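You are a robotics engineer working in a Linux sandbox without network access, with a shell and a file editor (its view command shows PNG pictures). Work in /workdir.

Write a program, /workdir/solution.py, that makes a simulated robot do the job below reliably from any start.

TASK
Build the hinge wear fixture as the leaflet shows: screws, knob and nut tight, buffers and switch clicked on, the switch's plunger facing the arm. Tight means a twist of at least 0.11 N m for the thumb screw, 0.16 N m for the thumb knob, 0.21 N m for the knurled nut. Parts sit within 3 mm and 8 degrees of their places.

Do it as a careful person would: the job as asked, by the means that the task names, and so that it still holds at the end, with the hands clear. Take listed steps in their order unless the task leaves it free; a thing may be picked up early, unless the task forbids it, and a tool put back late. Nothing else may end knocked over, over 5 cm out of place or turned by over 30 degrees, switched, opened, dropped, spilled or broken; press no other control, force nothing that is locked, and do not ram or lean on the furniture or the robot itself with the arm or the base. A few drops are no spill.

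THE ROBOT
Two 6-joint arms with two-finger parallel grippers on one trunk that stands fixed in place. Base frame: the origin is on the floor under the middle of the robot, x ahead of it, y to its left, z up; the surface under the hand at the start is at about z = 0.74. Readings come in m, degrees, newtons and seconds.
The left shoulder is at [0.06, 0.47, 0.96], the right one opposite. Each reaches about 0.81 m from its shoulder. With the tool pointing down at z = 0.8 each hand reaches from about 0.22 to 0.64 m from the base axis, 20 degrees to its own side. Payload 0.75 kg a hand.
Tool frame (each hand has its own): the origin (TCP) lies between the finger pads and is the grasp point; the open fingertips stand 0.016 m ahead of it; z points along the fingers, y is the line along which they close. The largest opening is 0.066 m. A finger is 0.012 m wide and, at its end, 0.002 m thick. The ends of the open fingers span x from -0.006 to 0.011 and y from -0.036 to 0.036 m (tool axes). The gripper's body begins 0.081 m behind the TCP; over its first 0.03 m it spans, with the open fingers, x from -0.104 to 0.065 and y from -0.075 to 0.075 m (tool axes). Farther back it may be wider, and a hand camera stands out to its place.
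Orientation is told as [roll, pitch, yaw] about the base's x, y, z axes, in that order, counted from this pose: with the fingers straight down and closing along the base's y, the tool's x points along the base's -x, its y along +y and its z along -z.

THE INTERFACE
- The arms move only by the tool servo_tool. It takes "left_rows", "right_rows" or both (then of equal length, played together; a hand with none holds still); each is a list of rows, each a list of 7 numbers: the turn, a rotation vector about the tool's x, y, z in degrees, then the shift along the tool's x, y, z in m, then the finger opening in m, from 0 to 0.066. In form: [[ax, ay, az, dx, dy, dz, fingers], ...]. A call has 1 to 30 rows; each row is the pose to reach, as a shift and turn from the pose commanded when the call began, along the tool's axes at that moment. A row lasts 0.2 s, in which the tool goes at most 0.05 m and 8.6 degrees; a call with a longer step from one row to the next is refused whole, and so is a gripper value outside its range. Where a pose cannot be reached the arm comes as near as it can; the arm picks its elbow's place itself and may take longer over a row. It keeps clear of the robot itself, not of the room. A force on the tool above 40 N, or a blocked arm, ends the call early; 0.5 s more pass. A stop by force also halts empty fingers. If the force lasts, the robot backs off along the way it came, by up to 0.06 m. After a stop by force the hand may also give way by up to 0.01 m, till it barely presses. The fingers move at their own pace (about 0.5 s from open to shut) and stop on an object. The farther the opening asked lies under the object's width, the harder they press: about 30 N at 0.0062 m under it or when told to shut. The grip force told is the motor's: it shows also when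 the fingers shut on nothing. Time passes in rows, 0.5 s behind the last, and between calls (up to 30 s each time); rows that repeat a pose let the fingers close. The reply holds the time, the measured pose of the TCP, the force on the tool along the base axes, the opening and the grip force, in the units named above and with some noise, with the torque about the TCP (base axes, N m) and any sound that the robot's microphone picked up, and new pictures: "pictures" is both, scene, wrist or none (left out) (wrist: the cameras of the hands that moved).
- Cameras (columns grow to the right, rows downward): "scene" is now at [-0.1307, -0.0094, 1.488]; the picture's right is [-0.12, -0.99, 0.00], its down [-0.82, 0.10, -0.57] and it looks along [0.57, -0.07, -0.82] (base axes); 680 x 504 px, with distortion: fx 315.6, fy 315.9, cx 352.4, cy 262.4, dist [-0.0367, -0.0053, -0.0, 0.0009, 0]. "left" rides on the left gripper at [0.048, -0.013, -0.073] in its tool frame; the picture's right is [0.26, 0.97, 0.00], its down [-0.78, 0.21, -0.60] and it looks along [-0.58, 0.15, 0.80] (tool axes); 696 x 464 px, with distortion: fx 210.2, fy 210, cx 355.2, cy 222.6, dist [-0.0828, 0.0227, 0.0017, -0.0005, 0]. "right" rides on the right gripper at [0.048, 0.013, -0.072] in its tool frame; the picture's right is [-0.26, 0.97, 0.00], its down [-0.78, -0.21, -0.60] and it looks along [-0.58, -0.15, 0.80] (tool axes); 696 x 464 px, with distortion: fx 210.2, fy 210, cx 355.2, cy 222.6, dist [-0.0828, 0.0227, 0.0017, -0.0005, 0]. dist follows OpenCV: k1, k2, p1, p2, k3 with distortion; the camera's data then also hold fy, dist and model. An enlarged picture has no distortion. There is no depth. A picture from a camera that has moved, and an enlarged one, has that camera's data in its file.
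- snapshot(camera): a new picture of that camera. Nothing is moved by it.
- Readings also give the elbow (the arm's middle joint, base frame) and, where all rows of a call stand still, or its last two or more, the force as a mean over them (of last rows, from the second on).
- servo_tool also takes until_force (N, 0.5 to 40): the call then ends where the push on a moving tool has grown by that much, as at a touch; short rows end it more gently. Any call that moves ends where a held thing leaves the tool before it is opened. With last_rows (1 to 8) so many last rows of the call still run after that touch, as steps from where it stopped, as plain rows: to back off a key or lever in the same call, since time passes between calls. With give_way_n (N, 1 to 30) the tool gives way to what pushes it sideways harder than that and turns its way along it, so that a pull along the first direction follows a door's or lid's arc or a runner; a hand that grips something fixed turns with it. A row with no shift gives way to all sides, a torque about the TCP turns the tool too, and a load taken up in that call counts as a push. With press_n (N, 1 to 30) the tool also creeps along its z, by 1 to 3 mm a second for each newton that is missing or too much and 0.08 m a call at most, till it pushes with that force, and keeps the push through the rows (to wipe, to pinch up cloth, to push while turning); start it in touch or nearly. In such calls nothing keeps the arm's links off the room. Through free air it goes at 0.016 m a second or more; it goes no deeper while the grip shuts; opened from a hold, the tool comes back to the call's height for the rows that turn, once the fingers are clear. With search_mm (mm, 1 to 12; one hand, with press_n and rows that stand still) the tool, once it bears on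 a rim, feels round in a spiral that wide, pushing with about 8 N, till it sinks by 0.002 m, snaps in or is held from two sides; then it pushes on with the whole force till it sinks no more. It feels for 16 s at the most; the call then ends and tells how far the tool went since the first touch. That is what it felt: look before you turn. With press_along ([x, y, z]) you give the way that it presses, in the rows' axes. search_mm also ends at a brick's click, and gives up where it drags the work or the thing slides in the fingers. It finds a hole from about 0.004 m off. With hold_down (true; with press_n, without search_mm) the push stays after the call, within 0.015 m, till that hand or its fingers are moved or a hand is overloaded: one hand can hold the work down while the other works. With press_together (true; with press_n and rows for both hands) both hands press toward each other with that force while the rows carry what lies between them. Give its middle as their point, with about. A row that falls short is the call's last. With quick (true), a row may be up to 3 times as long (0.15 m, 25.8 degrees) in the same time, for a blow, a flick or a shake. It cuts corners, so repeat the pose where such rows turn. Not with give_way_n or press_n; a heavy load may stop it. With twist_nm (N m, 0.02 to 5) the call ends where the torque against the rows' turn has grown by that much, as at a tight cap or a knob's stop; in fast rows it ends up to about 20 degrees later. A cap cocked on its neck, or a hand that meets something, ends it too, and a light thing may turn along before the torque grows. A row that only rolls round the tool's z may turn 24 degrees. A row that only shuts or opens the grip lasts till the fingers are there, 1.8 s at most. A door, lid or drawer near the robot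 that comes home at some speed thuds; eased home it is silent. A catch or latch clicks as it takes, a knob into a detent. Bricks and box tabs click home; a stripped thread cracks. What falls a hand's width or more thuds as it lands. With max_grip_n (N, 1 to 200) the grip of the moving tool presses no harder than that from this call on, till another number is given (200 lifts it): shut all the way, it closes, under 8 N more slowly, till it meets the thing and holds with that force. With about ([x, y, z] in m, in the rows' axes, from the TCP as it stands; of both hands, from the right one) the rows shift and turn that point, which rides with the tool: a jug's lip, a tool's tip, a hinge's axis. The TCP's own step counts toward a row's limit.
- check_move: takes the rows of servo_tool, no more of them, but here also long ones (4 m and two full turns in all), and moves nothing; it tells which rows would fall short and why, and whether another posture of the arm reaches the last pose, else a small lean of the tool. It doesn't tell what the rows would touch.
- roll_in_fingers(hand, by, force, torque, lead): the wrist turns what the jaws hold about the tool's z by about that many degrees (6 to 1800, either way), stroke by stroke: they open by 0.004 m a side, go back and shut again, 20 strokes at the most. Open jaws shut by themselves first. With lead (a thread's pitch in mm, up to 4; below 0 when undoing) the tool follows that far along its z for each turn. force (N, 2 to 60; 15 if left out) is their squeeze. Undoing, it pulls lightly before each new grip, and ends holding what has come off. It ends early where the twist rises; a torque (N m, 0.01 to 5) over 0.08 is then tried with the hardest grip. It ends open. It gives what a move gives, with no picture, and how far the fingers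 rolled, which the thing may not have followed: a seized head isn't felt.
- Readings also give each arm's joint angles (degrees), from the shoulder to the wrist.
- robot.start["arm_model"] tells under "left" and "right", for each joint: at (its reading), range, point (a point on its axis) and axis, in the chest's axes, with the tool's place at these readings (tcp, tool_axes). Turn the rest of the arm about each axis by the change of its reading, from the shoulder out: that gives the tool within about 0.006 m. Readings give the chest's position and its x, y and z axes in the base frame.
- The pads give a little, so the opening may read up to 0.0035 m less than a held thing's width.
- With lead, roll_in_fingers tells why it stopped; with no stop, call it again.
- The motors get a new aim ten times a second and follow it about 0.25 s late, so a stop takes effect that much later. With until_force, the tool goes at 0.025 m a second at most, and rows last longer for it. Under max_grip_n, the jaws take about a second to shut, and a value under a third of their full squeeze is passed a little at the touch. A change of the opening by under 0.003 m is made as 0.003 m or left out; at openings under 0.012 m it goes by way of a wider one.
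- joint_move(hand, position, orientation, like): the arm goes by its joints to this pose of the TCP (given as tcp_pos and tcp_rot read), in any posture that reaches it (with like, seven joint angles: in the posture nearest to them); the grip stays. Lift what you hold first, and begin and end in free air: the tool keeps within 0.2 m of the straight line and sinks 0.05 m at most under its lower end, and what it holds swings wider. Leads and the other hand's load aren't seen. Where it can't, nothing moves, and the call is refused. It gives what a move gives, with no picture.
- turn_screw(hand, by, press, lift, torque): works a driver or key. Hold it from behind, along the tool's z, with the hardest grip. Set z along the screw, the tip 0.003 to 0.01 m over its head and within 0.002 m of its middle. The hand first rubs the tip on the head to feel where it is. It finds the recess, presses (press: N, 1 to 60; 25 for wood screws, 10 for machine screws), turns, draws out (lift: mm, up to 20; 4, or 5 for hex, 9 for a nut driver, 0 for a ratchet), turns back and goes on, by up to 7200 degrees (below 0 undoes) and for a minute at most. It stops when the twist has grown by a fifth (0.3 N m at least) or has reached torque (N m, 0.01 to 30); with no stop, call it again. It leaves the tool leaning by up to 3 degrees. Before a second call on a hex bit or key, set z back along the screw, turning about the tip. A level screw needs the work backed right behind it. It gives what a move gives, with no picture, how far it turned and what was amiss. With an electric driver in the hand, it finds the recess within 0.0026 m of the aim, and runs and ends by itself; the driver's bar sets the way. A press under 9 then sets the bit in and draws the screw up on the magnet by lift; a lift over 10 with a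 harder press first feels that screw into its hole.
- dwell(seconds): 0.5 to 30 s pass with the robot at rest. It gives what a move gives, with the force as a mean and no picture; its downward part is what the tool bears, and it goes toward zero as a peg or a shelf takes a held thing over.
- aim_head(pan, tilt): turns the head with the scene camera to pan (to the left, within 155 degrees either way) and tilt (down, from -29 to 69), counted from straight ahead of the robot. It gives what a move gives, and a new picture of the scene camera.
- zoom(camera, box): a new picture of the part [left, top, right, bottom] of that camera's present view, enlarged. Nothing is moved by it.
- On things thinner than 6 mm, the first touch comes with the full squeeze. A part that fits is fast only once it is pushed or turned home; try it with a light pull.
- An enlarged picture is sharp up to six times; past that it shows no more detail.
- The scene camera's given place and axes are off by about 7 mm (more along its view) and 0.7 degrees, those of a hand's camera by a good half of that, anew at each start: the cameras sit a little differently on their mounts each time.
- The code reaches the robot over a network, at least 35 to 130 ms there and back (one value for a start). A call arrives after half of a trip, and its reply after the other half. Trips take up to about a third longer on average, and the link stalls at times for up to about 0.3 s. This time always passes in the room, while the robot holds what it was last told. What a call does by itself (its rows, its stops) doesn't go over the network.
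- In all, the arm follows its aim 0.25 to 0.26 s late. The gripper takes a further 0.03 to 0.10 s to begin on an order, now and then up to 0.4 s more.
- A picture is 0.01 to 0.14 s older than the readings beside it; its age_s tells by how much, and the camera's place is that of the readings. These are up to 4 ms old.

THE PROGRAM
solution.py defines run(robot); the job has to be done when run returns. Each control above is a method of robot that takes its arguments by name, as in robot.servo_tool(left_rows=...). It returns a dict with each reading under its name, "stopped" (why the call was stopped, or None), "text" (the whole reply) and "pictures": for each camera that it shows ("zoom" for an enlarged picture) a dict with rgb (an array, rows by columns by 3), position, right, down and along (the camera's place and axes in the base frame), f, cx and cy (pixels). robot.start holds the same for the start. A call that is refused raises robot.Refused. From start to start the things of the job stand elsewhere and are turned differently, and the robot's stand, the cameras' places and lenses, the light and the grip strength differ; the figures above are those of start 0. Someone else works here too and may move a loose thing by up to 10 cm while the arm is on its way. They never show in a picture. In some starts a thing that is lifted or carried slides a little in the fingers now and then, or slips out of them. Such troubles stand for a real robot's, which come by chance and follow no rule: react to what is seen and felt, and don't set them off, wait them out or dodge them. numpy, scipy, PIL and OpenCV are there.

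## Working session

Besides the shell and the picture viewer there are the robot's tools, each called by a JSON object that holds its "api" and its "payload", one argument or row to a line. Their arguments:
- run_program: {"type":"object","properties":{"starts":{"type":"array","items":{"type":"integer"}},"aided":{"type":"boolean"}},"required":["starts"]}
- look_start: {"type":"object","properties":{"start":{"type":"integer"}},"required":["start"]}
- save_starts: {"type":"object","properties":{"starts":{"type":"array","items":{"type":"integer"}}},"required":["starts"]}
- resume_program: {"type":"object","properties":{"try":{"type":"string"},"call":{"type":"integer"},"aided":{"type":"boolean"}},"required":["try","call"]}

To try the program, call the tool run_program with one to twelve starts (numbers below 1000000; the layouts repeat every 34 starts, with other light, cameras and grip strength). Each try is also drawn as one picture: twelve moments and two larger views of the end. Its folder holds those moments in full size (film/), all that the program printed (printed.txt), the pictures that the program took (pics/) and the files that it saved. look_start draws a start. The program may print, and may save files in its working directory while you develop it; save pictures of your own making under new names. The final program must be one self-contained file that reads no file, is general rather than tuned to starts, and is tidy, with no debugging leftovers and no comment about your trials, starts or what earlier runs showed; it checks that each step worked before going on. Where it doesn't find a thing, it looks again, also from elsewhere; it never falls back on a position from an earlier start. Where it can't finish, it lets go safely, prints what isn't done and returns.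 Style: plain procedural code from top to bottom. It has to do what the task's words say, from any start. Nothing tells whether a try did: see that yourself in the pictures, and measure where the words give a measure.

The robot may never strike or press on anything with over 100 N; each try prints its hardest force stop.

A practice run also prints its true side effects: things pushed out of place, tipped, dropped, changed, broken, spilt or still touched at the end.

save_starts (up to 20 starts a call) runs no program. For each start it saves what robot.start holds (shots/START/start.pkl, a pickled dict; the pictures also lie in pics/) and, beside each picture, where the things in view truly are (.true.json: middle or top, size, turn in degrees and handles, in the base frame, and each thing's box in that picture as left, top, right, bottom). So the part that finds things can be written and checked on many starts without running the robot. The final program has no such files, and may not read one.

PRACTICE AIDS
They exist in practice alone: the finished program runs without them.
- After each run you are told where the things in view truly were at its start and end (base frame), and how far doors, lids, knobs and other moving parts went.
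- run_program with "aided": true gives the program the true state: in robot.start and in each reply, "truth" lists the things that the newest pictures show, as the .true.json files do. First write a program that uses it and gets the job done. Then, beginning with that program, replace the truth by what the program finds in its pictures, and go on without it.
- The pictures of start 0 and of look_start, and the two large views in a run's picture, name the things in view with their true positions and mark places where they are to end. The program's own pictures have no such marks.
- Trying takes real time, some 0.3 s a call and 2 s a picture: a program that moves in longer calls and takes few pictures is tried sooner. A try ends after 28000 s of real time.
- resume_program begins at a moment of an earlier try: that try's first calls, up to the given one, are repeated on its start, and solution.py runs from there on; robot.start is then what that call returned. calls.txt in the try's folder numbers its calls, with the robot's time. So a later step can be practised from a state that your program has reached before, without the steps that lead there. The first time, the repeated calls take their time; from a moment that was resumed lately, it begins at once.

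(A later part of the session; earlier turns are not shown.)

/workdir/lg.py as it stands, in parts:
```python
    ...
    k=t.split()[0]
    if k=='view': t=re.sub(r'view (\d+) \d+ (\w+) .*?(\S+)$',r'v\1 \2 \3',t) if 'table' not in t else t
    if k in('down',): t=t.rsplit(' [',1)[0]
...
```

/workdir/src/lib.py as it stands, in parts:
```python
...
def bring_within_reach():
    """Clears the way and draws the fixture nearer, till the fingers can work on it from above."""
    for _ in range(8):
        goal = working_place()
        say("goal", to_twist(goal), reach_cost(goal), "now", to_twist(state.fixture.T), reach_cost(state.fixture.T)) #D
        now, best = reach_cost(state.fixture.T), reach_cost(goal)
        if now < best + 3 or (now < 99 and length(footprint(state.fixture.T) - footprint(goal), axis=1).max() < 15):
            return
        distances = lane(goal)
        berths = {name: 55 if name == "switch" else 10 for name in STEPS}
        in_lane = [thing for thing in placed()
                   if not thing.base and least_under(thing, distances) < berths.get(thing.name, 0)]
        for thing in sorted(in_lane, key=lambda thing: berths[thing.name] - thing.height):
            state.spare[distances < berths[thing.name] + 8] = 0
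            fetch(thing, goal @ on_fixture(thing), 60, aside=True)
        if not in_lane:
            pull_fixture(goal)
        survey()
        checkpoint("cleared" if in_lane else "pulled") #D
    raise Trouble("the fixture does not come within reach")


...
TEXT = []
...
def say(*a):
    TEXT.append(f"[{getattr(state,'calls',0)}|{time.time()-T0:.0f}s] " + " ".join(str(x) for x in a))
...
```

{"api": "run_program", "payload": {
  "starts": [4,6,17,12,10,11,14,15],
  "aided": true
}}

```text
start 4: the program ran to its end; ended at 2249 s after 1250 calls; force stops 0; side effects: none; picture: runs/037_start4/film.png
truly, at the start (base frame, m): hinge fixture middle [0.56, 0.063, 0.775], turned 90.0 degrees; pin bracket middle [0.712, 0.268, 0.782], turned -105.0 degrees; thrust washer middle [0.417, 0.484, 0.758], turned -89.0 degrees; thrust bearing middle [0.605, 0.53, 0.747], turned 20.0 degrees; door arm middle [0.426, 0.127, 0.772], turned -80.0 degrees; flanged bush middle [0.607, 0.286, 0.749], turned -48.0 degrees; spacer sleeve middle [0.452, 0.567, 0.75], turned -79.0 degrees; top washer middle [0.418, 0.424, 0.758], turned -89.0 degrees; black load disc middle [0.536, -0.441, 0.746], turned -170.0 degrees; silver load disc middle [0.403, -0.198, 0.746], turned 45.0 degrees; gold load disc middle [0.441, -0.12, 0.746], turned -108.0 degrees; thumb screw middle [0.561, 0.478, 0.749], turned 131.0 degrees; thumb screw middle [0.334, 0.383, 0.749], turned 59.0 degrees; thumb knob middle [0.546, 0.343, 0.748], turned -47.0 degrees; knurled nut middle [0.404, -0.047, 0.748], turned 88.0 degrees; count switch middle [0.341, 0.031, 0.753], turned -43.0 degrees
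truly, at the end (base frame, m): hinge fixture middle [0.405, 0.063, 0.775], turned 93.0 degrees; pin bracket middle [0.409, -0.033, 0.822], turned 92.0 degrees; thrust washer middle [0.409, -0.012, 0.787], turned 166.0 degrees; thrust bearing middle [0.409, -0.011, 0.796], turned -5.0 degrees; door arm middle [0.406, 0.07, 0.836], turned 94.0 degrees; flanged bush middle [0.408, -0.011, 0.824], turned -54.0 degrees; spacer sleeve middle [0.452, 0.567, 0.75], turned -79.0 degrees; top washer middle [0.415, 0.424, 0.758], turned -89.0 degrees; black load disc middle [0.536, -0.441, 0.746], turned -170.0 degrees; silver load disc middle [0.403, -0.198, 0.746], turned 45.0 degrees; gold load disc middle [0.541, 0.269, 0.746], turned -153.0 degrees; thumb screw middle [0.391, -0.06, 0.787], turned -177.0 degrees; thumb screw middle [0.431, -0.058, 0.787], turned -147.0 degrees; thumb knob middle [0.546, 0.343, 0.748], turned -47.0 degrees; knurled nut middle [0.376, -0.126, 0.748], turned -77.0 degrees; count switch middle [0.526, 0.551, 0.753], turned -1.0 degrees
Setback: the bush does not go on
Setback: the bush does not sit on its seat
Setback: the bush does not sit on its seat
Setback: the bush does not sit on its seat
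Not done: bush, sleeve, top washer, knob, black disc, silver disc, gold disc, nut, switch, first buffer, second buffer

start 6: the program ran to its end; ended at 2364 s after 1332 calls; force stops 0; side effects: none; picture: runs/037_start6/film.png
truly, at the start (base frame, m): hinge fixture middle [0.555, 0.0, 0.775], turned -90.0 degrees; pin bracket middle [0.69, 0.23, 0.782], turned -76.0 degrees; thrust washer middle [0.413, 0.404, 0.758], turned -94.0 degrees; thrust bearing middle [0.542, 0.222, 0.747], turned 148.0 degrees; door arm middle [0.376, -0.07, 0.772], turned -99.0 degrees; flanged bush middle [0.621, 0.286, 0.749], turned 62.0 degrees; spacer sleeve middle [0.345, 0.337, 0.75], turned 96.0 degrees; top washer middle [0.409, 0.345, 0.758], turned -94.0 degrees; black load disc middle [0.592, -0.294, 0.746], turned -113.0 degrees; silver load disc middle [0.564, -0.45, 0.746], turned 142.0 degrees; gold load disc middle [0.466, -0.313, 0.746], turned 60.0 degrees; thumb screw middle [0.567, 0.325, 0.749], turned -100.0 degrees; thumb screw middle [0.335, 0.161, 0.749], turned 50.0 degrees; thumb knob middle [0.445, -0.095, 0.748], turned -89.0 degrees; knurled nut middle [0.631, -0.214, 0.748], turned 128.0 degrees; count switch middle [0.479, -0.451, 0.753], turned 111.0 degrees
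truly, at the end (base frame, m): hinge fixture middle [0.443, -0.006, 0.775], turned -92.0 degrees; pin bracket middle [0.447, 0.092, 0.822], turned -92.0 degrees; thrust washer middle [0.446, 0.069, 0.787], turned 168.0 degrees; thrust bearing middle [0.446, 0.07, 0.796], turned 159.0 degrees; door arm middle [0.443, -0.016, 0.836], turned -93.0 degrees; flanged bush middle [0.446, 0.069, 0.814], turned 64.0 degrees; spacer sleeve middle [0.446, 0.069, 0.833], turned -163.0 degrees; top washer middle [0.446, 0.069, 0.845], turned -24.0 degrees; black load disc middle [0.439, -0.091, 0.821], turned -117.0 degrees; silver load disc middle [0.438, -0.091, 0.833], turned -117.0 degrees; gold load disc middle [0.438, -0.09, 0.845], turned 146.0 degrees; thumb screw middle [0.427, 0.118, 0.787], turned 27.0 degrees; thumb screw middle [0.467, 0.117, 0.787], turned 24.0 degrees; thumb knob middle [0.446, 0.07, 0.856], turned -101.0 degrees; knurled nut middle [0.439, -0.091, 0.859], turned 35.0 degrees; count switch middle [0.489, -0.027, 0.8], turned -92.0 degrees
Setback: the door arm is not where it was
Setback: the bush does not sit on its seat

start 17: the program ran to its end; ended at 2249 s after 1217 calls; force stops 0; side effects: none; picture: runs/037_start17/film.png
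truly, at the start (base frame, m): hinge fixture middle [0.505, 0.05, 0.775], turned -90.0 degrees; pin bracket middle [0.5, 0.322, 0.782], turned 110.0 degrees; thrust washer middle [0.333, 0.468, 0.758], turned -96.0 degrees; thrust bearing middle [0.361, 0.2, 0.747], turned 83.0 degrees; door arm middle [0.389, 0.015, 0.772], turned -89.0 degrees; flanged bush middle [0.648, 0.17, 0.749], turned 168.0 degrees; spacer sleeve middle [0.327, 0.253, 0.748], turned -12.0 degrees; top washer middle [0.326, 0.408, 0.758], turned -96.0 degrees; black load disc middle [0.518, -0.173, 0.746], turned 100.0 degrees; silver load disc middle [0.634, 0.05, 0.746], turned -133.0 degrees; gold load disc middle [0.344, -0.474, 0.746], turned 148.0 degrees; thumb screw middle [0.608, 0.124, 0.749], turned -177.0 degrees; thumb screw middle [0.621, 0.328, 0.749], turned -66.0 degrees; thumb knob middle [0.415, 0.437, 0.751], turned 68.0 degrees; knurled nut middle [0.49, -0.291, 0.748], turned -19.0 degrees; count switch middle [0.398, -0.144, 0.753], turned -96.0 degrees
truly, at the end (base frame, m): hinge fixture middle [0.401, 0.041, 0.775], turned -92.0 degrees; pin bracket middle [0.403, 0.138, 0.822], turned -92.0 degrees; thrust washer middle [0.403, 0.116, 0.787], turned -96.0 degrees; thrust bearing middle [0.402, 0.117, 0.796], turned -83.0 degrees; door arm middle [0.401, 0.03, 0.836], turned -92.0 degrees; flanged bush middle [0.403, 0.116, 0.814], turned 20.0 degrees; spacer sleeve middle [0.403, 0.116, 0.833], turned -39.0 degrees; top washer middle [0.403, 0.117, 0.845], turned -158.0 degrees; black load disc middle [0.398, -0.045, 0.821], turned 7.0 degrees; silver load disc middle [0.398, -0.045, 0.833], turned 176.0 degrees; gold load disc middle [0.399, -0.045,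 0.845], turned -123.0 degrees; thumb screw middle [0.385, 0.165, 0.787], turned -6.0 degrees; thumb screw middle [0.425, 0.164, 0.787], turned 5.0 degrees; thumb knob middle [0.403, 0.117, 0.856], turned -91.0 degrees; knurled nut middle [0.398, -0.045, 0.859], turned -157.0 degrees; count switch middle [0.448, 0.02, 0.8], turned -92.0 degrees

start 12: the program ran to its end; ended at 1407 s after 779 calls; force stops 1, the hardest at 40 N; side effects: none; picture: runs/037_start12/film.png
truly, at the start (base frame, m): hinge fixture middle [0.575, 0.071, 0.775], turned 80.0 degrees; pin bracket middle [0.535, 0.302, 0.782], turned -88.0 degrees; thrust washer middle [0.37, 0.445, 0.758], turned -90.0 degrees; thrust bearing middle [0.309, 0.373, 0.747], turned 150.0 degrees; door arm middle [0.394, 0.018, 0.772], turned -110.0 degrees; flanged bush middle [0.641, 0.336, 0.749], turned 107.0 degrees; spacer sleeve middle [0.477, 0.374, 0.75], turned 72.0 degrees; top washer middle [0.37, 0.385, 0.758], turned -90.0 degrees; black load disc middle [0.435, -0.187, 0.746], turned 119.0 degrees; silver load disc middle [0.539, -0.171, 0.746], turned 119.0 degrees; gold load disc middle [0.641, -0.147, 0.746], turned -60.0 degrees; thumb screw middle [0.467, 0.298, 0.749], turned -116.0 degrees; thumb screw middle [0.415, 0.487, 0.749], turned -29.0 degrees; thumb knob middle [0.483, 0.505, 0.748], turned -11.0 degrees; knurled nut middle [0.597, -0.401, 0.748], turned 156.0 degrees; count switch middle [0.563, -0.46, 0.753], turned 175.0 degrees
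truly, at the end (base frame, m): hinge fixture middle [0.4, 0.066, 0.775], turned 94.0 degrees; pin bracket middle [0.407, -0.03, 0.822], turned 94.0 degrees; thrust washer middle [0.406, -0.008, 0.787], turned 139.0 degrees; thrust bearing middle [0.406, -0.009, 0.796], turned -90.0 degrees; door arm middle [0.355, -0.218, 0.772], turned -90.0 degrees; flanged bush middle [0.641, 0.336, 0.749], turned 107.0 degrees; spacer sleeve middle [0.477, 0.374, 0.75], turned 72.0 degrees; top washer middle [0.368, 0.385, 0.758], turned -89.0 degrees; black load disc middle [0.435, -0.187, 0.746], turned 119.0 degrees; silver load disc middle [0.539, -0.171, 0.746], turned 119.0 degrees; gold load disc middle [0.641, -0.147, 0.746], turned -60.0 degrees; thumb screw middle [0.428, -0.055, 0.787], turned 172.0 degrees; thumb screw middle [0.388, -0.058, 0.787], turned 169.0 degrees; thumb knob middle [0.483, 0.505, 0.748], turned -11.0 degrees; knurled nut middle [0.597, -0.401, 0.748], turned 156.0 degrees; count switch middle [0.563, -0.46, 0.753], turned 175.0 degrees
Setback: the bearing is not where it was
Setback: there is no way to take the door arm to its place
Setback: there is no way to take the door arm to its place
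Setback: there is no way to take the door arm to its place
Setback: there is no way to take the door arm to its place
Not done: door arm, bush, sleeve, top washer, knob, black disc, silver disc, gold disc, nut, switch, first buffer, second buffer

start 10: the program ran to its end; ended at 2280 s after 1251 calls; force stops 1, the hardest at 40 N; side effects: none; picture: runs/037_start10/film.png
truly, at the start (base frame, m): hinge fixture middle [0.555, 0.0, 0.775], turned -90.0 degrees; pin bracket middle [0.675, 0.398, 0.782], turned -162.0 degrees; thrust washer middle [0.426, 0.388, 0.758], turned -88.0 degrees; thrust bearing middle [0.392, 0.505, 0.747], turned -4.0 degrees; door arm middle [0.407, 0.04, 0.772], turned 67.0 degrees; flanged bush middle [0.549, 0.458, 0.749], turned -78.0 degrees; spacer sleeve middle [0.361, 0.188, 0.75], turned 49.0 degrees; top washer middle [0.428, 0.328, 0.758], turned -88.0 degrees; black load disc middle [0.391, -0.466, 0.746], turned 38.0 degrees; silver load disc middle [0.479, -0.237, 0.746], turned 38.0 degrees; gold load disc middle [0.646, -0.268, 0.746], turned -71.0 degrees; thumb screw middle [0.636, 0.206, 0.749], turned -132.0 degrees; thumb screw middle [0.351, 0.427, 0.749], turned 13.0 degrees; thumb knob middle [0.692, 0.311, 0.748], turned -137.0 degrees; knurled nut middle [0.482, -0.329, 0.748], turned 75.0 degrees; count switch middle [0.585, -0.203, 0.753], turned -98.0 degrees
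truly, at the end (base frame, m): hinge fixture middle [0.453, -0.006, 0.775], turned -91.0 degrees; pin bracket middle [0.454, 0.091, 0.822], turned -91.0 degrees; thrust bearing middle [0.454, 0.07, 0.796], turned 84.0 degrees; door arm middle [0.452, -0.015, 0.836], turned -92.0 degrees; flanged bush middle [0.454, 0.07, 0.814], turned 9.0 degrees; spacer sleeve middle [0.454, 0.069, 0.833], turned -30.0 degrees; black load disc middle [0.45, -0.091, 0.821], turned 168.0 degrees; silver load disc middle [0.45, -0.09, 0.833], turned 35.0 degrees; gold load disc middle [0.45, -0.091, 0.845], turned -70.0 degrees; thumb screw middle [0.475, 0.117, 0.787], turned 65.0 degrees; thumb screw middle [0.435, 0.118, 0.787], turned -164.0 degrees; thumb knob middle [0.454, 0.069, 0.856], turned 165.0 degrees; knurled nut middle [0.45, -0.09, 0.859], turned 164.0 degrees; count switch middle [0.499, -0.027, 0.8], turned -91.0 degrees; stop buffer middle [0.4, -0.133, 0.807], turned -157.0 degrees; stop buffer middle [0.5, -0.135, 0.807], turned -174.0 degrees

start 11: the program ran to its end; ended at 2414 s after 1412 calls; force stops 0; side effects: none; picture: runs/037_start11/film.png
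truly, at the start (base frame, m): hinge fixture middle [0.555, 0.0, 0.775], turned -90.0 degrees; pin bracket middle [0.693, 0.225, 0.782], turned 157.0 degrees; thrust washer middle [0.424, 0.405, 0.758], turned -88.0 degrees; thrust bearing middle [0.406, 0.167, 0.747], turned -98.0 degrees; door arm middle [0.398, -0.013, 0.772], turned -69.0 degrees; flanged bush middle [0.607, 0.349, 0.749], turned 153.0 degrees; spacer sleeve middle [0.6, 0.265, 0.75], turned -141.0 degrees; top washer middle [0.425, 0.345, 0.758], turned -88.0 degrees; black load disc middle [0.43, -0.278, 0.746], turned 92.0 degrees; silver load disc middle [0.545, -0.289, 0.746], turned -174.0 degrees; gold load disc middle [0.645, -0.426, 0.746], turned -112.0 degrees; thumb screw middle [0.362, 0.469, 0.749], turned -172.0 degrees; thumb screw middle [0.411, 0.461, 0.749], turned 12.0 degrees; thumb knob middle [0.357, 0.252, 0.748], turned 43.0 degrees; knurled nut middle [0.544, -0.211, 0.748], turned 98.0 degrees; count switch middle [0.418, -0.18, 0.753], turned 61.0 degrees
truly, at the end (base frame, m): hinge fixture middle [0.446, -0.005, 0.775], turned -92.0 degrees; pin bracket middle [0.449, 0.092, 0.822], turned -92.0 degrees; thrust washer middle [0.449, 0.07, 0.787], turned -29.0 degrees; thrust bearing middle [0.448, 0.071, 0.796], turned -55.0 degrees; door arm middle [0.446, -0.015, 0.836], turned -92.0 degrees; flanged bush middle [0.449, 0.07, 0.814], turned 20.0 degrees; spacer sleeve middle [0.449, 0.07, 0.833], turned 94.0 degrees; top washer middle [0.449, 0.07, 0.845], turned 102.0 degrees; black load disc middle [0.443, -0.089, 0.821], turned -152.0 degrees; silver load disc middle [0.443, -0.09, 0.833], turned 153.0 degrees; gold load disc middle [0.443, -0.09,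 0.845], turned -20.0 degrees; thumb screw middle [0.43, 0.119, 0.787], turned 19.0 degrees; thumb screw middle [0.47, 0.118, 0.787], turned 16.0 degrees; thumb knob middle [0.448, 0.07, 0.856], turned -58.0 degrees; knurled nut middle [0.443, -0.09, 0.859], turned 69.0 degrees; count switch middle [0.493, -0.026, 0.8], turned -92.0 degrees

start 14: the program ran to its end; ended at 2488 s after 1361 calls; force stops 0; side effects: none; picture: runs/037_start14/film.png
truly, at the start (base frame, m): hinge fixture middle [0.501, 0.076, 0.775], turned 92.0 degrees; pin bracket middle [0.583, 0.321, 0.782], turned -59.0 degrees; thrust washer middle [0.327, 0.491, 0.758], turned -89.0 degrees; thrust bearing middle [0.327, 0.589, 0.747], turned -155.0 degrees; door arm middle [0.339, 0.125, 0.772], turned -85.0 degrees; flanged bush middle [0.523, 0.413, 0.749], turned 63.0 degrees; spacer sleeve middle [0.456, 0.443, 0.75], turned -42.0 degrees; top washer middle [0.329, 0.431, 0.758], turned -89.0 degrees; black load disc middle [0.375, -0.219, 0.746], turned -176.0 degrees; silver load disc middle [0.56, -0.136, 0.746], turned 129.0 degrees; gold load disc middle [0.301, -0.269, 0.746], turned -130.0 degrees; thumb screw middle [0.28, 0.17, 0.749], turned -165.0 degrees; thumb screw middle [0.455, 0.279, 0.749], turned -62.0 degrees; thumb knob middle [0.548, 0.471, 0.748], turned 130.0 degrees; knurled nut middle [0.432, -0.342, 0.748], turned 142.0 degrees; count switch middle [0.359, -0.088, 0.753], turned -165.0 degrees
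truly, at the end (base frame, m): hinge fixture middle [0.4, 0.082, 0.775], turned 94.0 degrees; pin bracket middle [0.407, -0.014, 0.822], turned 94.0 degrees; thrust washer middle [0.406, 0.008, 0.787], turned 80.0 degrees; thrust bearing middle [0.406, 0.008, 0.796], turned 179.0 degrees; door arm middle [0.399, 0.091, 0.836], turned 94.0 degrees; flanged bush middle [0.405, 0.008, 0.814], turned -63.0 degrees; spacer sleeve middle [0.405, 0.008, 0.833], turned 137.0 degrees; top washer middle [0.405, 0.008, 0.845], turned -43.0 degrees; black load disc middle [0.394, 0.167, 0.821], turned -52.0 degrees; silver load disc middle [0.394, 0.166, 0.833], turned -136.0 degrees; gold load disc middle [0.394, 0.166, 0.845], turned 173.0 degrees; thumb screw middle [0.428, -0.039, 0.787], turned -102.0 degrees; thumb screw middle [0.389, -0.042, 0.787], turned -177.0 degrees; thumb knob middle [0.405, 0.008, 0.856], turned 168.0 degrees; knurled nut middle [0.394, 0.166, 0.859], turned -138.0 degrees; count switch middle [0.351, 0.099, 0.8], turned 94.0 degrees
Setback: the fingers miss the knob

start 15: the program ran to its end; ended at 677 s after 313 calls; force stops 0; side effects: none; picture: runs/037_start15/film.png
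truly, at the start (base frame, m): hinge fixture middle [0.455, -0.05, 0.775], turned -90.0 degrees; pin bracket middle [0.481, 0.181, 0.782], turned -161.0 degrees; thrust washer middle [0.307, 0.35, 0.758], turned -94.0 degrees; thrust bearing middle [0.364, 0.212, 0.755], turned 83.0 degrees; door arm middle [0.268, 0.013, 0.772], turned -83.0 degrees; flanged bush middle [0.387, 0.47, 0.749], turned 94.0 degrees; spacer sleeve middle [0.579, 0.159, 0.75], turned 48.0 degrees; top washer middle [0.303, 0.29, 0.758], turned -94.0 degrees; black load disc middle [0.411, -0.32, 0.746], turned 96.0 degrees; silver load disc middle [0.417, -0.603, 0.746], turned -166.0 degrees; gold load disc middle [0.673, -0.398, 0.746], turned 67.0 degrees; thumb screw middle [0.489, 0.322, 0.749], turned -98.0 degrees; thumb screw middle [0.233, 0.195, 0.749], turned 30.0 degrees; thumb knob middle [0.56, 0.301, 0.748], turned -24.0 degrees; knurled nut middle [0.339, -0.506, 0.748], turned -76.0 degrees; count switch middle [0.299, -0.302, 0.753], turned -102.0 degrees
truly, at the end (base frame, m): hinge fixture middle [0.43, -0.048, 0.775], turned -92.0 degrees; pin bracket middle [0.433, 0.049, 0.822], turned -92.0 degrees; thrust washer middle [0.307, 0.35, 0.758], turned -94.0 degrees; thrust bearing middle [0.364, 0.212, 0.755], turned 83.0 degrees; door arm middle [0.268, 0.013, 0.772], turned -83.0 degrees; flanged bush middle [0.387, 0.47, 0.749], turned 94.0 degrees; spacer sleeve middle [0.579, 0.159, 0.75], turned 48.0 degrees; top washer middle [0.303, 0.29, 0.758], turned -94.0 degrees; black load disc middle [0.411, -0.32, 0.746], turned 96.0 degrees; silver load disc middle [0.417, -0.603, 0.746], turned -166.0 degrees; gold load disc middle [0.673, -0.398, 0.746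], turned 67.0 degrees; thumb screw middle [0.533, 0.041, 0.75], turned 103.0 degrees; thumb screw middle [0.233, 0.195, 0.749], turned 30.0 degrees; thumb knob middle [0.56, 0.301, 0.748], turned -24.0 degrees; knurled nut middle [0.339, -0.506, 0.748], turned -76.0 degrees; count switch middle [0.299, -0.302, 0.753], turned -102.0 degrees
Setback: the bracket does not sit on its seat
Setback: the fingers miss the first screw
Setback: the first screw is not where it was
Setback: the first screw is not where it was
Setback: the first screw is not where it was
Not done: first screw, second screw, thrust washer, bearing, door arm, bush, sleeve, top washer, knob, black disc, silver disc, gold disc, nut, switch, first buffer, second buffer
```

```bash
cd /workdir; cat > cl.py <<'EOF'
"""cl.py RUN from to [skip-regex] : compact log between calls"""
import sys,re
run,a,b=sys.argv[1],int(sys.argv[2]),int(sys.argv[3]); skip=sys.argv[4] if len(sys.argv)>4 else 'zzz'
out=[]
for l in open(f'/workdir/runs/{run}/say.txt'):
    m=re.match(r'\[(\d+)\|\d+s\] (.*)',l)
    if not m or not a<=int(m[1])<=b or re.search(skip+'|truth|TEXT',m[2]): continue
    t=re.sub(r'-?\d+\.\d*(e-?\d+)?',lambda x:('%.2f'%float(x[0]) if 0<float(x[0])<1 and '/' in m[2] else '%.1f'%float(x[0])).rstrip('0').rstrip('.').replace('-0','0',1) if abs(float(x[0]))<0.05 else ('%.2f' if '/' in m[2] or 'stroke' in m[2] or 'snug' in m[2] else '%.1f')%float(x[0]),m[2])
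    t=re.sub(r'view (\d+) \d+',r'v\1',re.sub(r'\s+',' ',t)).replace('[ ','[').replace(' ]',']').replace('checkpoint','ck').replace('np.float64','').strip()
    out.append(t[:130])
print(' | '.join(out))
EOF
grep -n "SETBACK\|STOPPED" runs/037_start{4,12,15,10,14,6}/say.txt | cut -c1-120; grep -h "stir" runs/037_start*/say.txt | wc -l; for s in 4 6 17 10 11 14; do echo == $s; grep "stir\|check bush \[\|press" runs/037_start$s/say.txt | awk -F'[][]' '/stir/{printf "(%s)", $4} /check bush/{split($4,v," "); printf " z=%s; ", v[6]} /press/{split($3,p," "); split($4,v," "); printf "p%s:%s ", p[2], v[3]}' | sed 's/  */ /g; s/( /(/g' | cut -c1-900; echo; done
```

```text
runs/037_start4/say.txt:266:[399|1109s] STOPPED stopped in row 5 (right hand): the torque grew by the amount asked; the 
runs/037_start4/say.txt:396:[596|1486s] STOPPED stopped in row 10 (right hand): the torque grew by the amount asked; the
runs/037_start4/say.txt:700:[980|2086s] SETBACK the bush does not go on
runs/037_start4/say.txt:791:[1112|2351s] SETBACK the bush does not sit on its seat
runs/037_start4/say.txt:833:[1178|2477s] SETBACK the bush does not sit on its seat
runs/037_start4/say.txt:874:[1245|2603s] SETBACK the bush does not sit on its seat
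runs/037_start12/say.txt:221:[314|931s] STOPPED stopped in row 4 (right hand): the torque grew by the amount asked; the 
runs/037_start12/say.txt:254:[348|992s] STOPPED stopped in row 3 (left hand): the force on the tool passed its limit at 
runs/037_start12/say.txt:386:[626|1420s] STOPPED stopped in row 8 (right hand): the torque grew by the amount asked; the
runs/037_start12/say.txt:443:[689|1537s] SETBACK the bearing is not where it was
runs/037_start12/say.txt:488:[747|1642s] SETBACK there is no way to take the door arm to its place
runs/037_start12/say.txt:492:[761|1677s] SETBACK there is no way to take the door arm to its place
runs/037_start12/say.txt:496:[770|1712s] SETBACK there is no way to take the door arm to its place
runs/037_start12/say.txt:500:[779|1747s] SETBACK there is no way to take the door arm to its place
runs/037_start15/say.txt:97:[169|557s] SETBACK the bracket does not sit on its seat
runs/037_start15/say.txt:170:[264|809s] SETBACK the fingers miss the first screw
runs/037_start15/say.txt:176:[279|873s] SETBACK the first screw is not where it was
runs/037_start15/say.txt:182:[294|935s] SETBACK the first screw is not where it was
runs/037_start15/say.txt:188:[309|1001s] SETBACK the first screw is not where it was
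runs/037_start10/say.txt:216:[327|956s] STOPPED stopped in row 5 (left hand): the torque grew by the amount asked; the c
runs/037_start10/say.txt:328:[494|1303s] STOPPED stopped in row 11 (left hand): the torque grew by the amount asked; the
runs/037_start10/say.txt:525:[720|1730s] STOPPED stopped in row 3 (left hand): the force on the tool passed its limit at
runs/037_start10/say.txt:654:[877|2162s] STOPPED stopped in row 10 (left hand): the torque grew by the amount asked; the
runs/037_start10/say.txt:828:[1087|2872s] STOPPED stopped in row 7 (right hand): the torque grew by the amount asked; th
runs/037_start14/say.txt:247:[375|1097s] STOPPED stopped in row 5 (right hand): the torque grew by the amount asked; the
runs/037_start14/say.txt:360:[547|1429s] STOPPED stopped in row 6 (right hand): the torque grew by the amount asked; the
runs/037_start14/say.txt:693:[954|2263s] SETBACK the fingers miss the knob
runs/037_start14/say.txt:703:[979|2329s] STOPPED stopped in row 5 (left hand): the torque grew by the amount asked; the 
runs/037_start14/say.txt:885:[1193|3060s] STOPPED stopped in row 17 (left hand): the torque grew by the amount asked; th
runs/037_start6/say.txt:29:[71|231s] SETBACK the door arm is not where it was
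runs/037_start6/say.txt:248:[381|1089s] STOPPED stopped in row 10 (left hand): the torque grew by the amount asked; the 
runs/037_start6/say.txt:556:[757|1835s] SETBACK the bush does not sit on its seat
runs/037_start6/say.txt:700:[943|2330s] STOPPED stopped in row 10 (left hand): the torque grew by the amount asked; the 
runs/037_start6/say.txt:884:[1174|2982s] STOPPED stopped in row 11 (right hand): the torque grew by the amount asked; th
58
== 4
 z=9.2; (0.11 1.66)(0.39 -2.45)(-0.02 -0.46)(-1.2 -2.75) z=8.69; p4:1.09 p8:0.72 p12:0.74 p16:0.73 p20:0.75 p24:0.57 p28:0.65 p32:0.49 p36:0.57 z=8.89; z=9.24; z=9.28; (-0.27 1.23)(0.53 -0.48)(0.41 -0.54) z=9.01; p4:1.9 p8:1.87 p12:1.94 p16:1.85 p20:2.07 p24:1.98 p28:1.87 p32:1.81 p36:2.12 z=8.86; z=9.01; z=9.24; (0.17 -0.23)(-0.3 0.51)(0.3 -0.47) z=8.8; p4:1.46 p8:1.62 p12:1.53 p16:1.45 p20:1.54 p24:1.43 p28:1.35 p32:1.33 p36:1.41 z=9.26; z=9.03; z=9.52; 

== 6
 z=9.42; (1.62 -0.62)(-0.76 0.93)(-0.94 -1.43) z=9.09; p4:0.68 p8:0.66 p12:0.6 p16:0.48 p20:0.76 p24:0.76 p28:0.83 p32:0.91 p36:1. z=9.35; z=9.62; z=9.58; (1.07 2.63)(-2.25 1.24)(-1.65 0.74)(-1.91 4.35)(-2.03 0.79)(-0.8 4.52)(-2.02 0.64)(1.68 3.92)(-2.24 0.9 )(0.98 1.79)(-2.26 1.15)(-1.88 0.33) z=-1.56; p4:1.34 p8:1.09 p12:-0.13 p4:1.91 p8:1.83 p12:1.35 p16:1.23 p20:0.79 p4:-0.35 p8:-0.46 p12:-0.48 p16:-1.51 

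== 17
 z=10.62; (1.77 -1.53)(-1.04 3.08)(1.66 -0.17)(-0.29 3.63)(0.17 -0.11)(1.86 3.37)(-1.56 0.17)(1.57 0.12)(-1.88 1.95)(1.51 -0.11)(-1.27 3.71)(1.69 -0.3 ) z=2.57; p4:-0.32 p8:-0.3 p12:-0.49 p16:-0.5 p20:-0.36 p24:-0.48 p28:-0.49 p32:-0.61 p36:-0.71 z=1.05; p4:1.83 p8:1.38 p12:0.65 p4:2.09 p8:0.9 p4:2.25 p8:1.67 

== 10
 z=9.5; (-2.04 -2.79)(1.79 4.09)(-2.11 -0.46)(-0.3 0.71)(-1.56 0.38) z=7.51; p4:-0.06 p8:-0.29 p12:-2.29 p16:-2.52 p20:-3.32 p24:-6.55 p28:-7.11 z=-0.63; p4:0.55 p8:0.81 p12:-0.12 p4:0.95 p8:0.81 p12:0.69 p16:0.46 p20:-0.71 p4:2.29 p8:2.13 p12:1.98 p16:1.55 p20:0.89 

== 11
 z=10.24; (2.01 3.35)(-2.18 -0.93)(0.58 0.24)(-2.8 -0.6)(-1.87 -0.96)(-1.9 2.73)(-2.39 -0.95)(-0.09 2.84)(-2.45 -1.07)(0.74 1.92)(-2.65 -0.97)(0.66 -0.7 ) z=-0.81; p4:0.97 p8:0.75 p12:0.04 p16:0.03 p20:-0.27 p4:1.64 p8:1.53 p12:1.62 p16:0.8 p4:1.52 p8:1.46 p12:1.39 p16:1.27 p20:0.31 

== 14
 z=8.99; (-0.94 -2.99)(-0.24 0.49)(-2.47 0.01)(-1.17 -0.79) z=-1.21; p4:0.05 p8:0.04 p12:0.03 p16:-1.05 p4:0.83 p8:0.82 p12:-0.14 p4:1.68 p8:1.62 p12:1.57 p16:0.68 
```

```bash
cd /workdir; ls; ls src; wc -l src/p*.py; ls runs | tail -20
```

```text
bak
cl.py
dev
lg.py
mont.py
pics
runs
sb.py
shots
solution.py
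src
start0
vw.py
build.py
debug.py
dry.py
ed.py
fix2.py
fix3.py
fix4.py
fix5.py
fx.py
j1.py
j2.py
lay.py
lib.py
off.py
p1_geom.py
p2_shapes.py
p3_fit.py
p4_arm.py
p5_calib.py
p6_plan.py
p7_survey.py
p8_handle.py
p9_job.py
replay.py
sv0.py
sv1.py
sv2.py
sv3.py
svc.py
t.py
tv.py
x0.py
x1.py
x10.py
x11.py
x12.py
x13.py
x2.py
x3.py
x4.py
x5.py
x6.py
x7.py
x8.py
x9.py
  131 src/p1_geom.py
  100 src/p2_shapes.py
  148 src/p3_fit.py
  242 src/p4_arm.py
  121 src/p5_calib.py
  229 src/p6_plan.py
  251 src/p7_survey.py
  298 src/p8_handle.py
  483 src/p9_job.py
 2003 total
034_start4
034_start5
034_start7
035_start7
036_start0
036_start1
036_start12
036_start17
036_start4
036_start5
036_start6
036_start9
037_start10
037_start11
037_start12
037_start14
037_start15
037_start17
037_start4
037_start6
```

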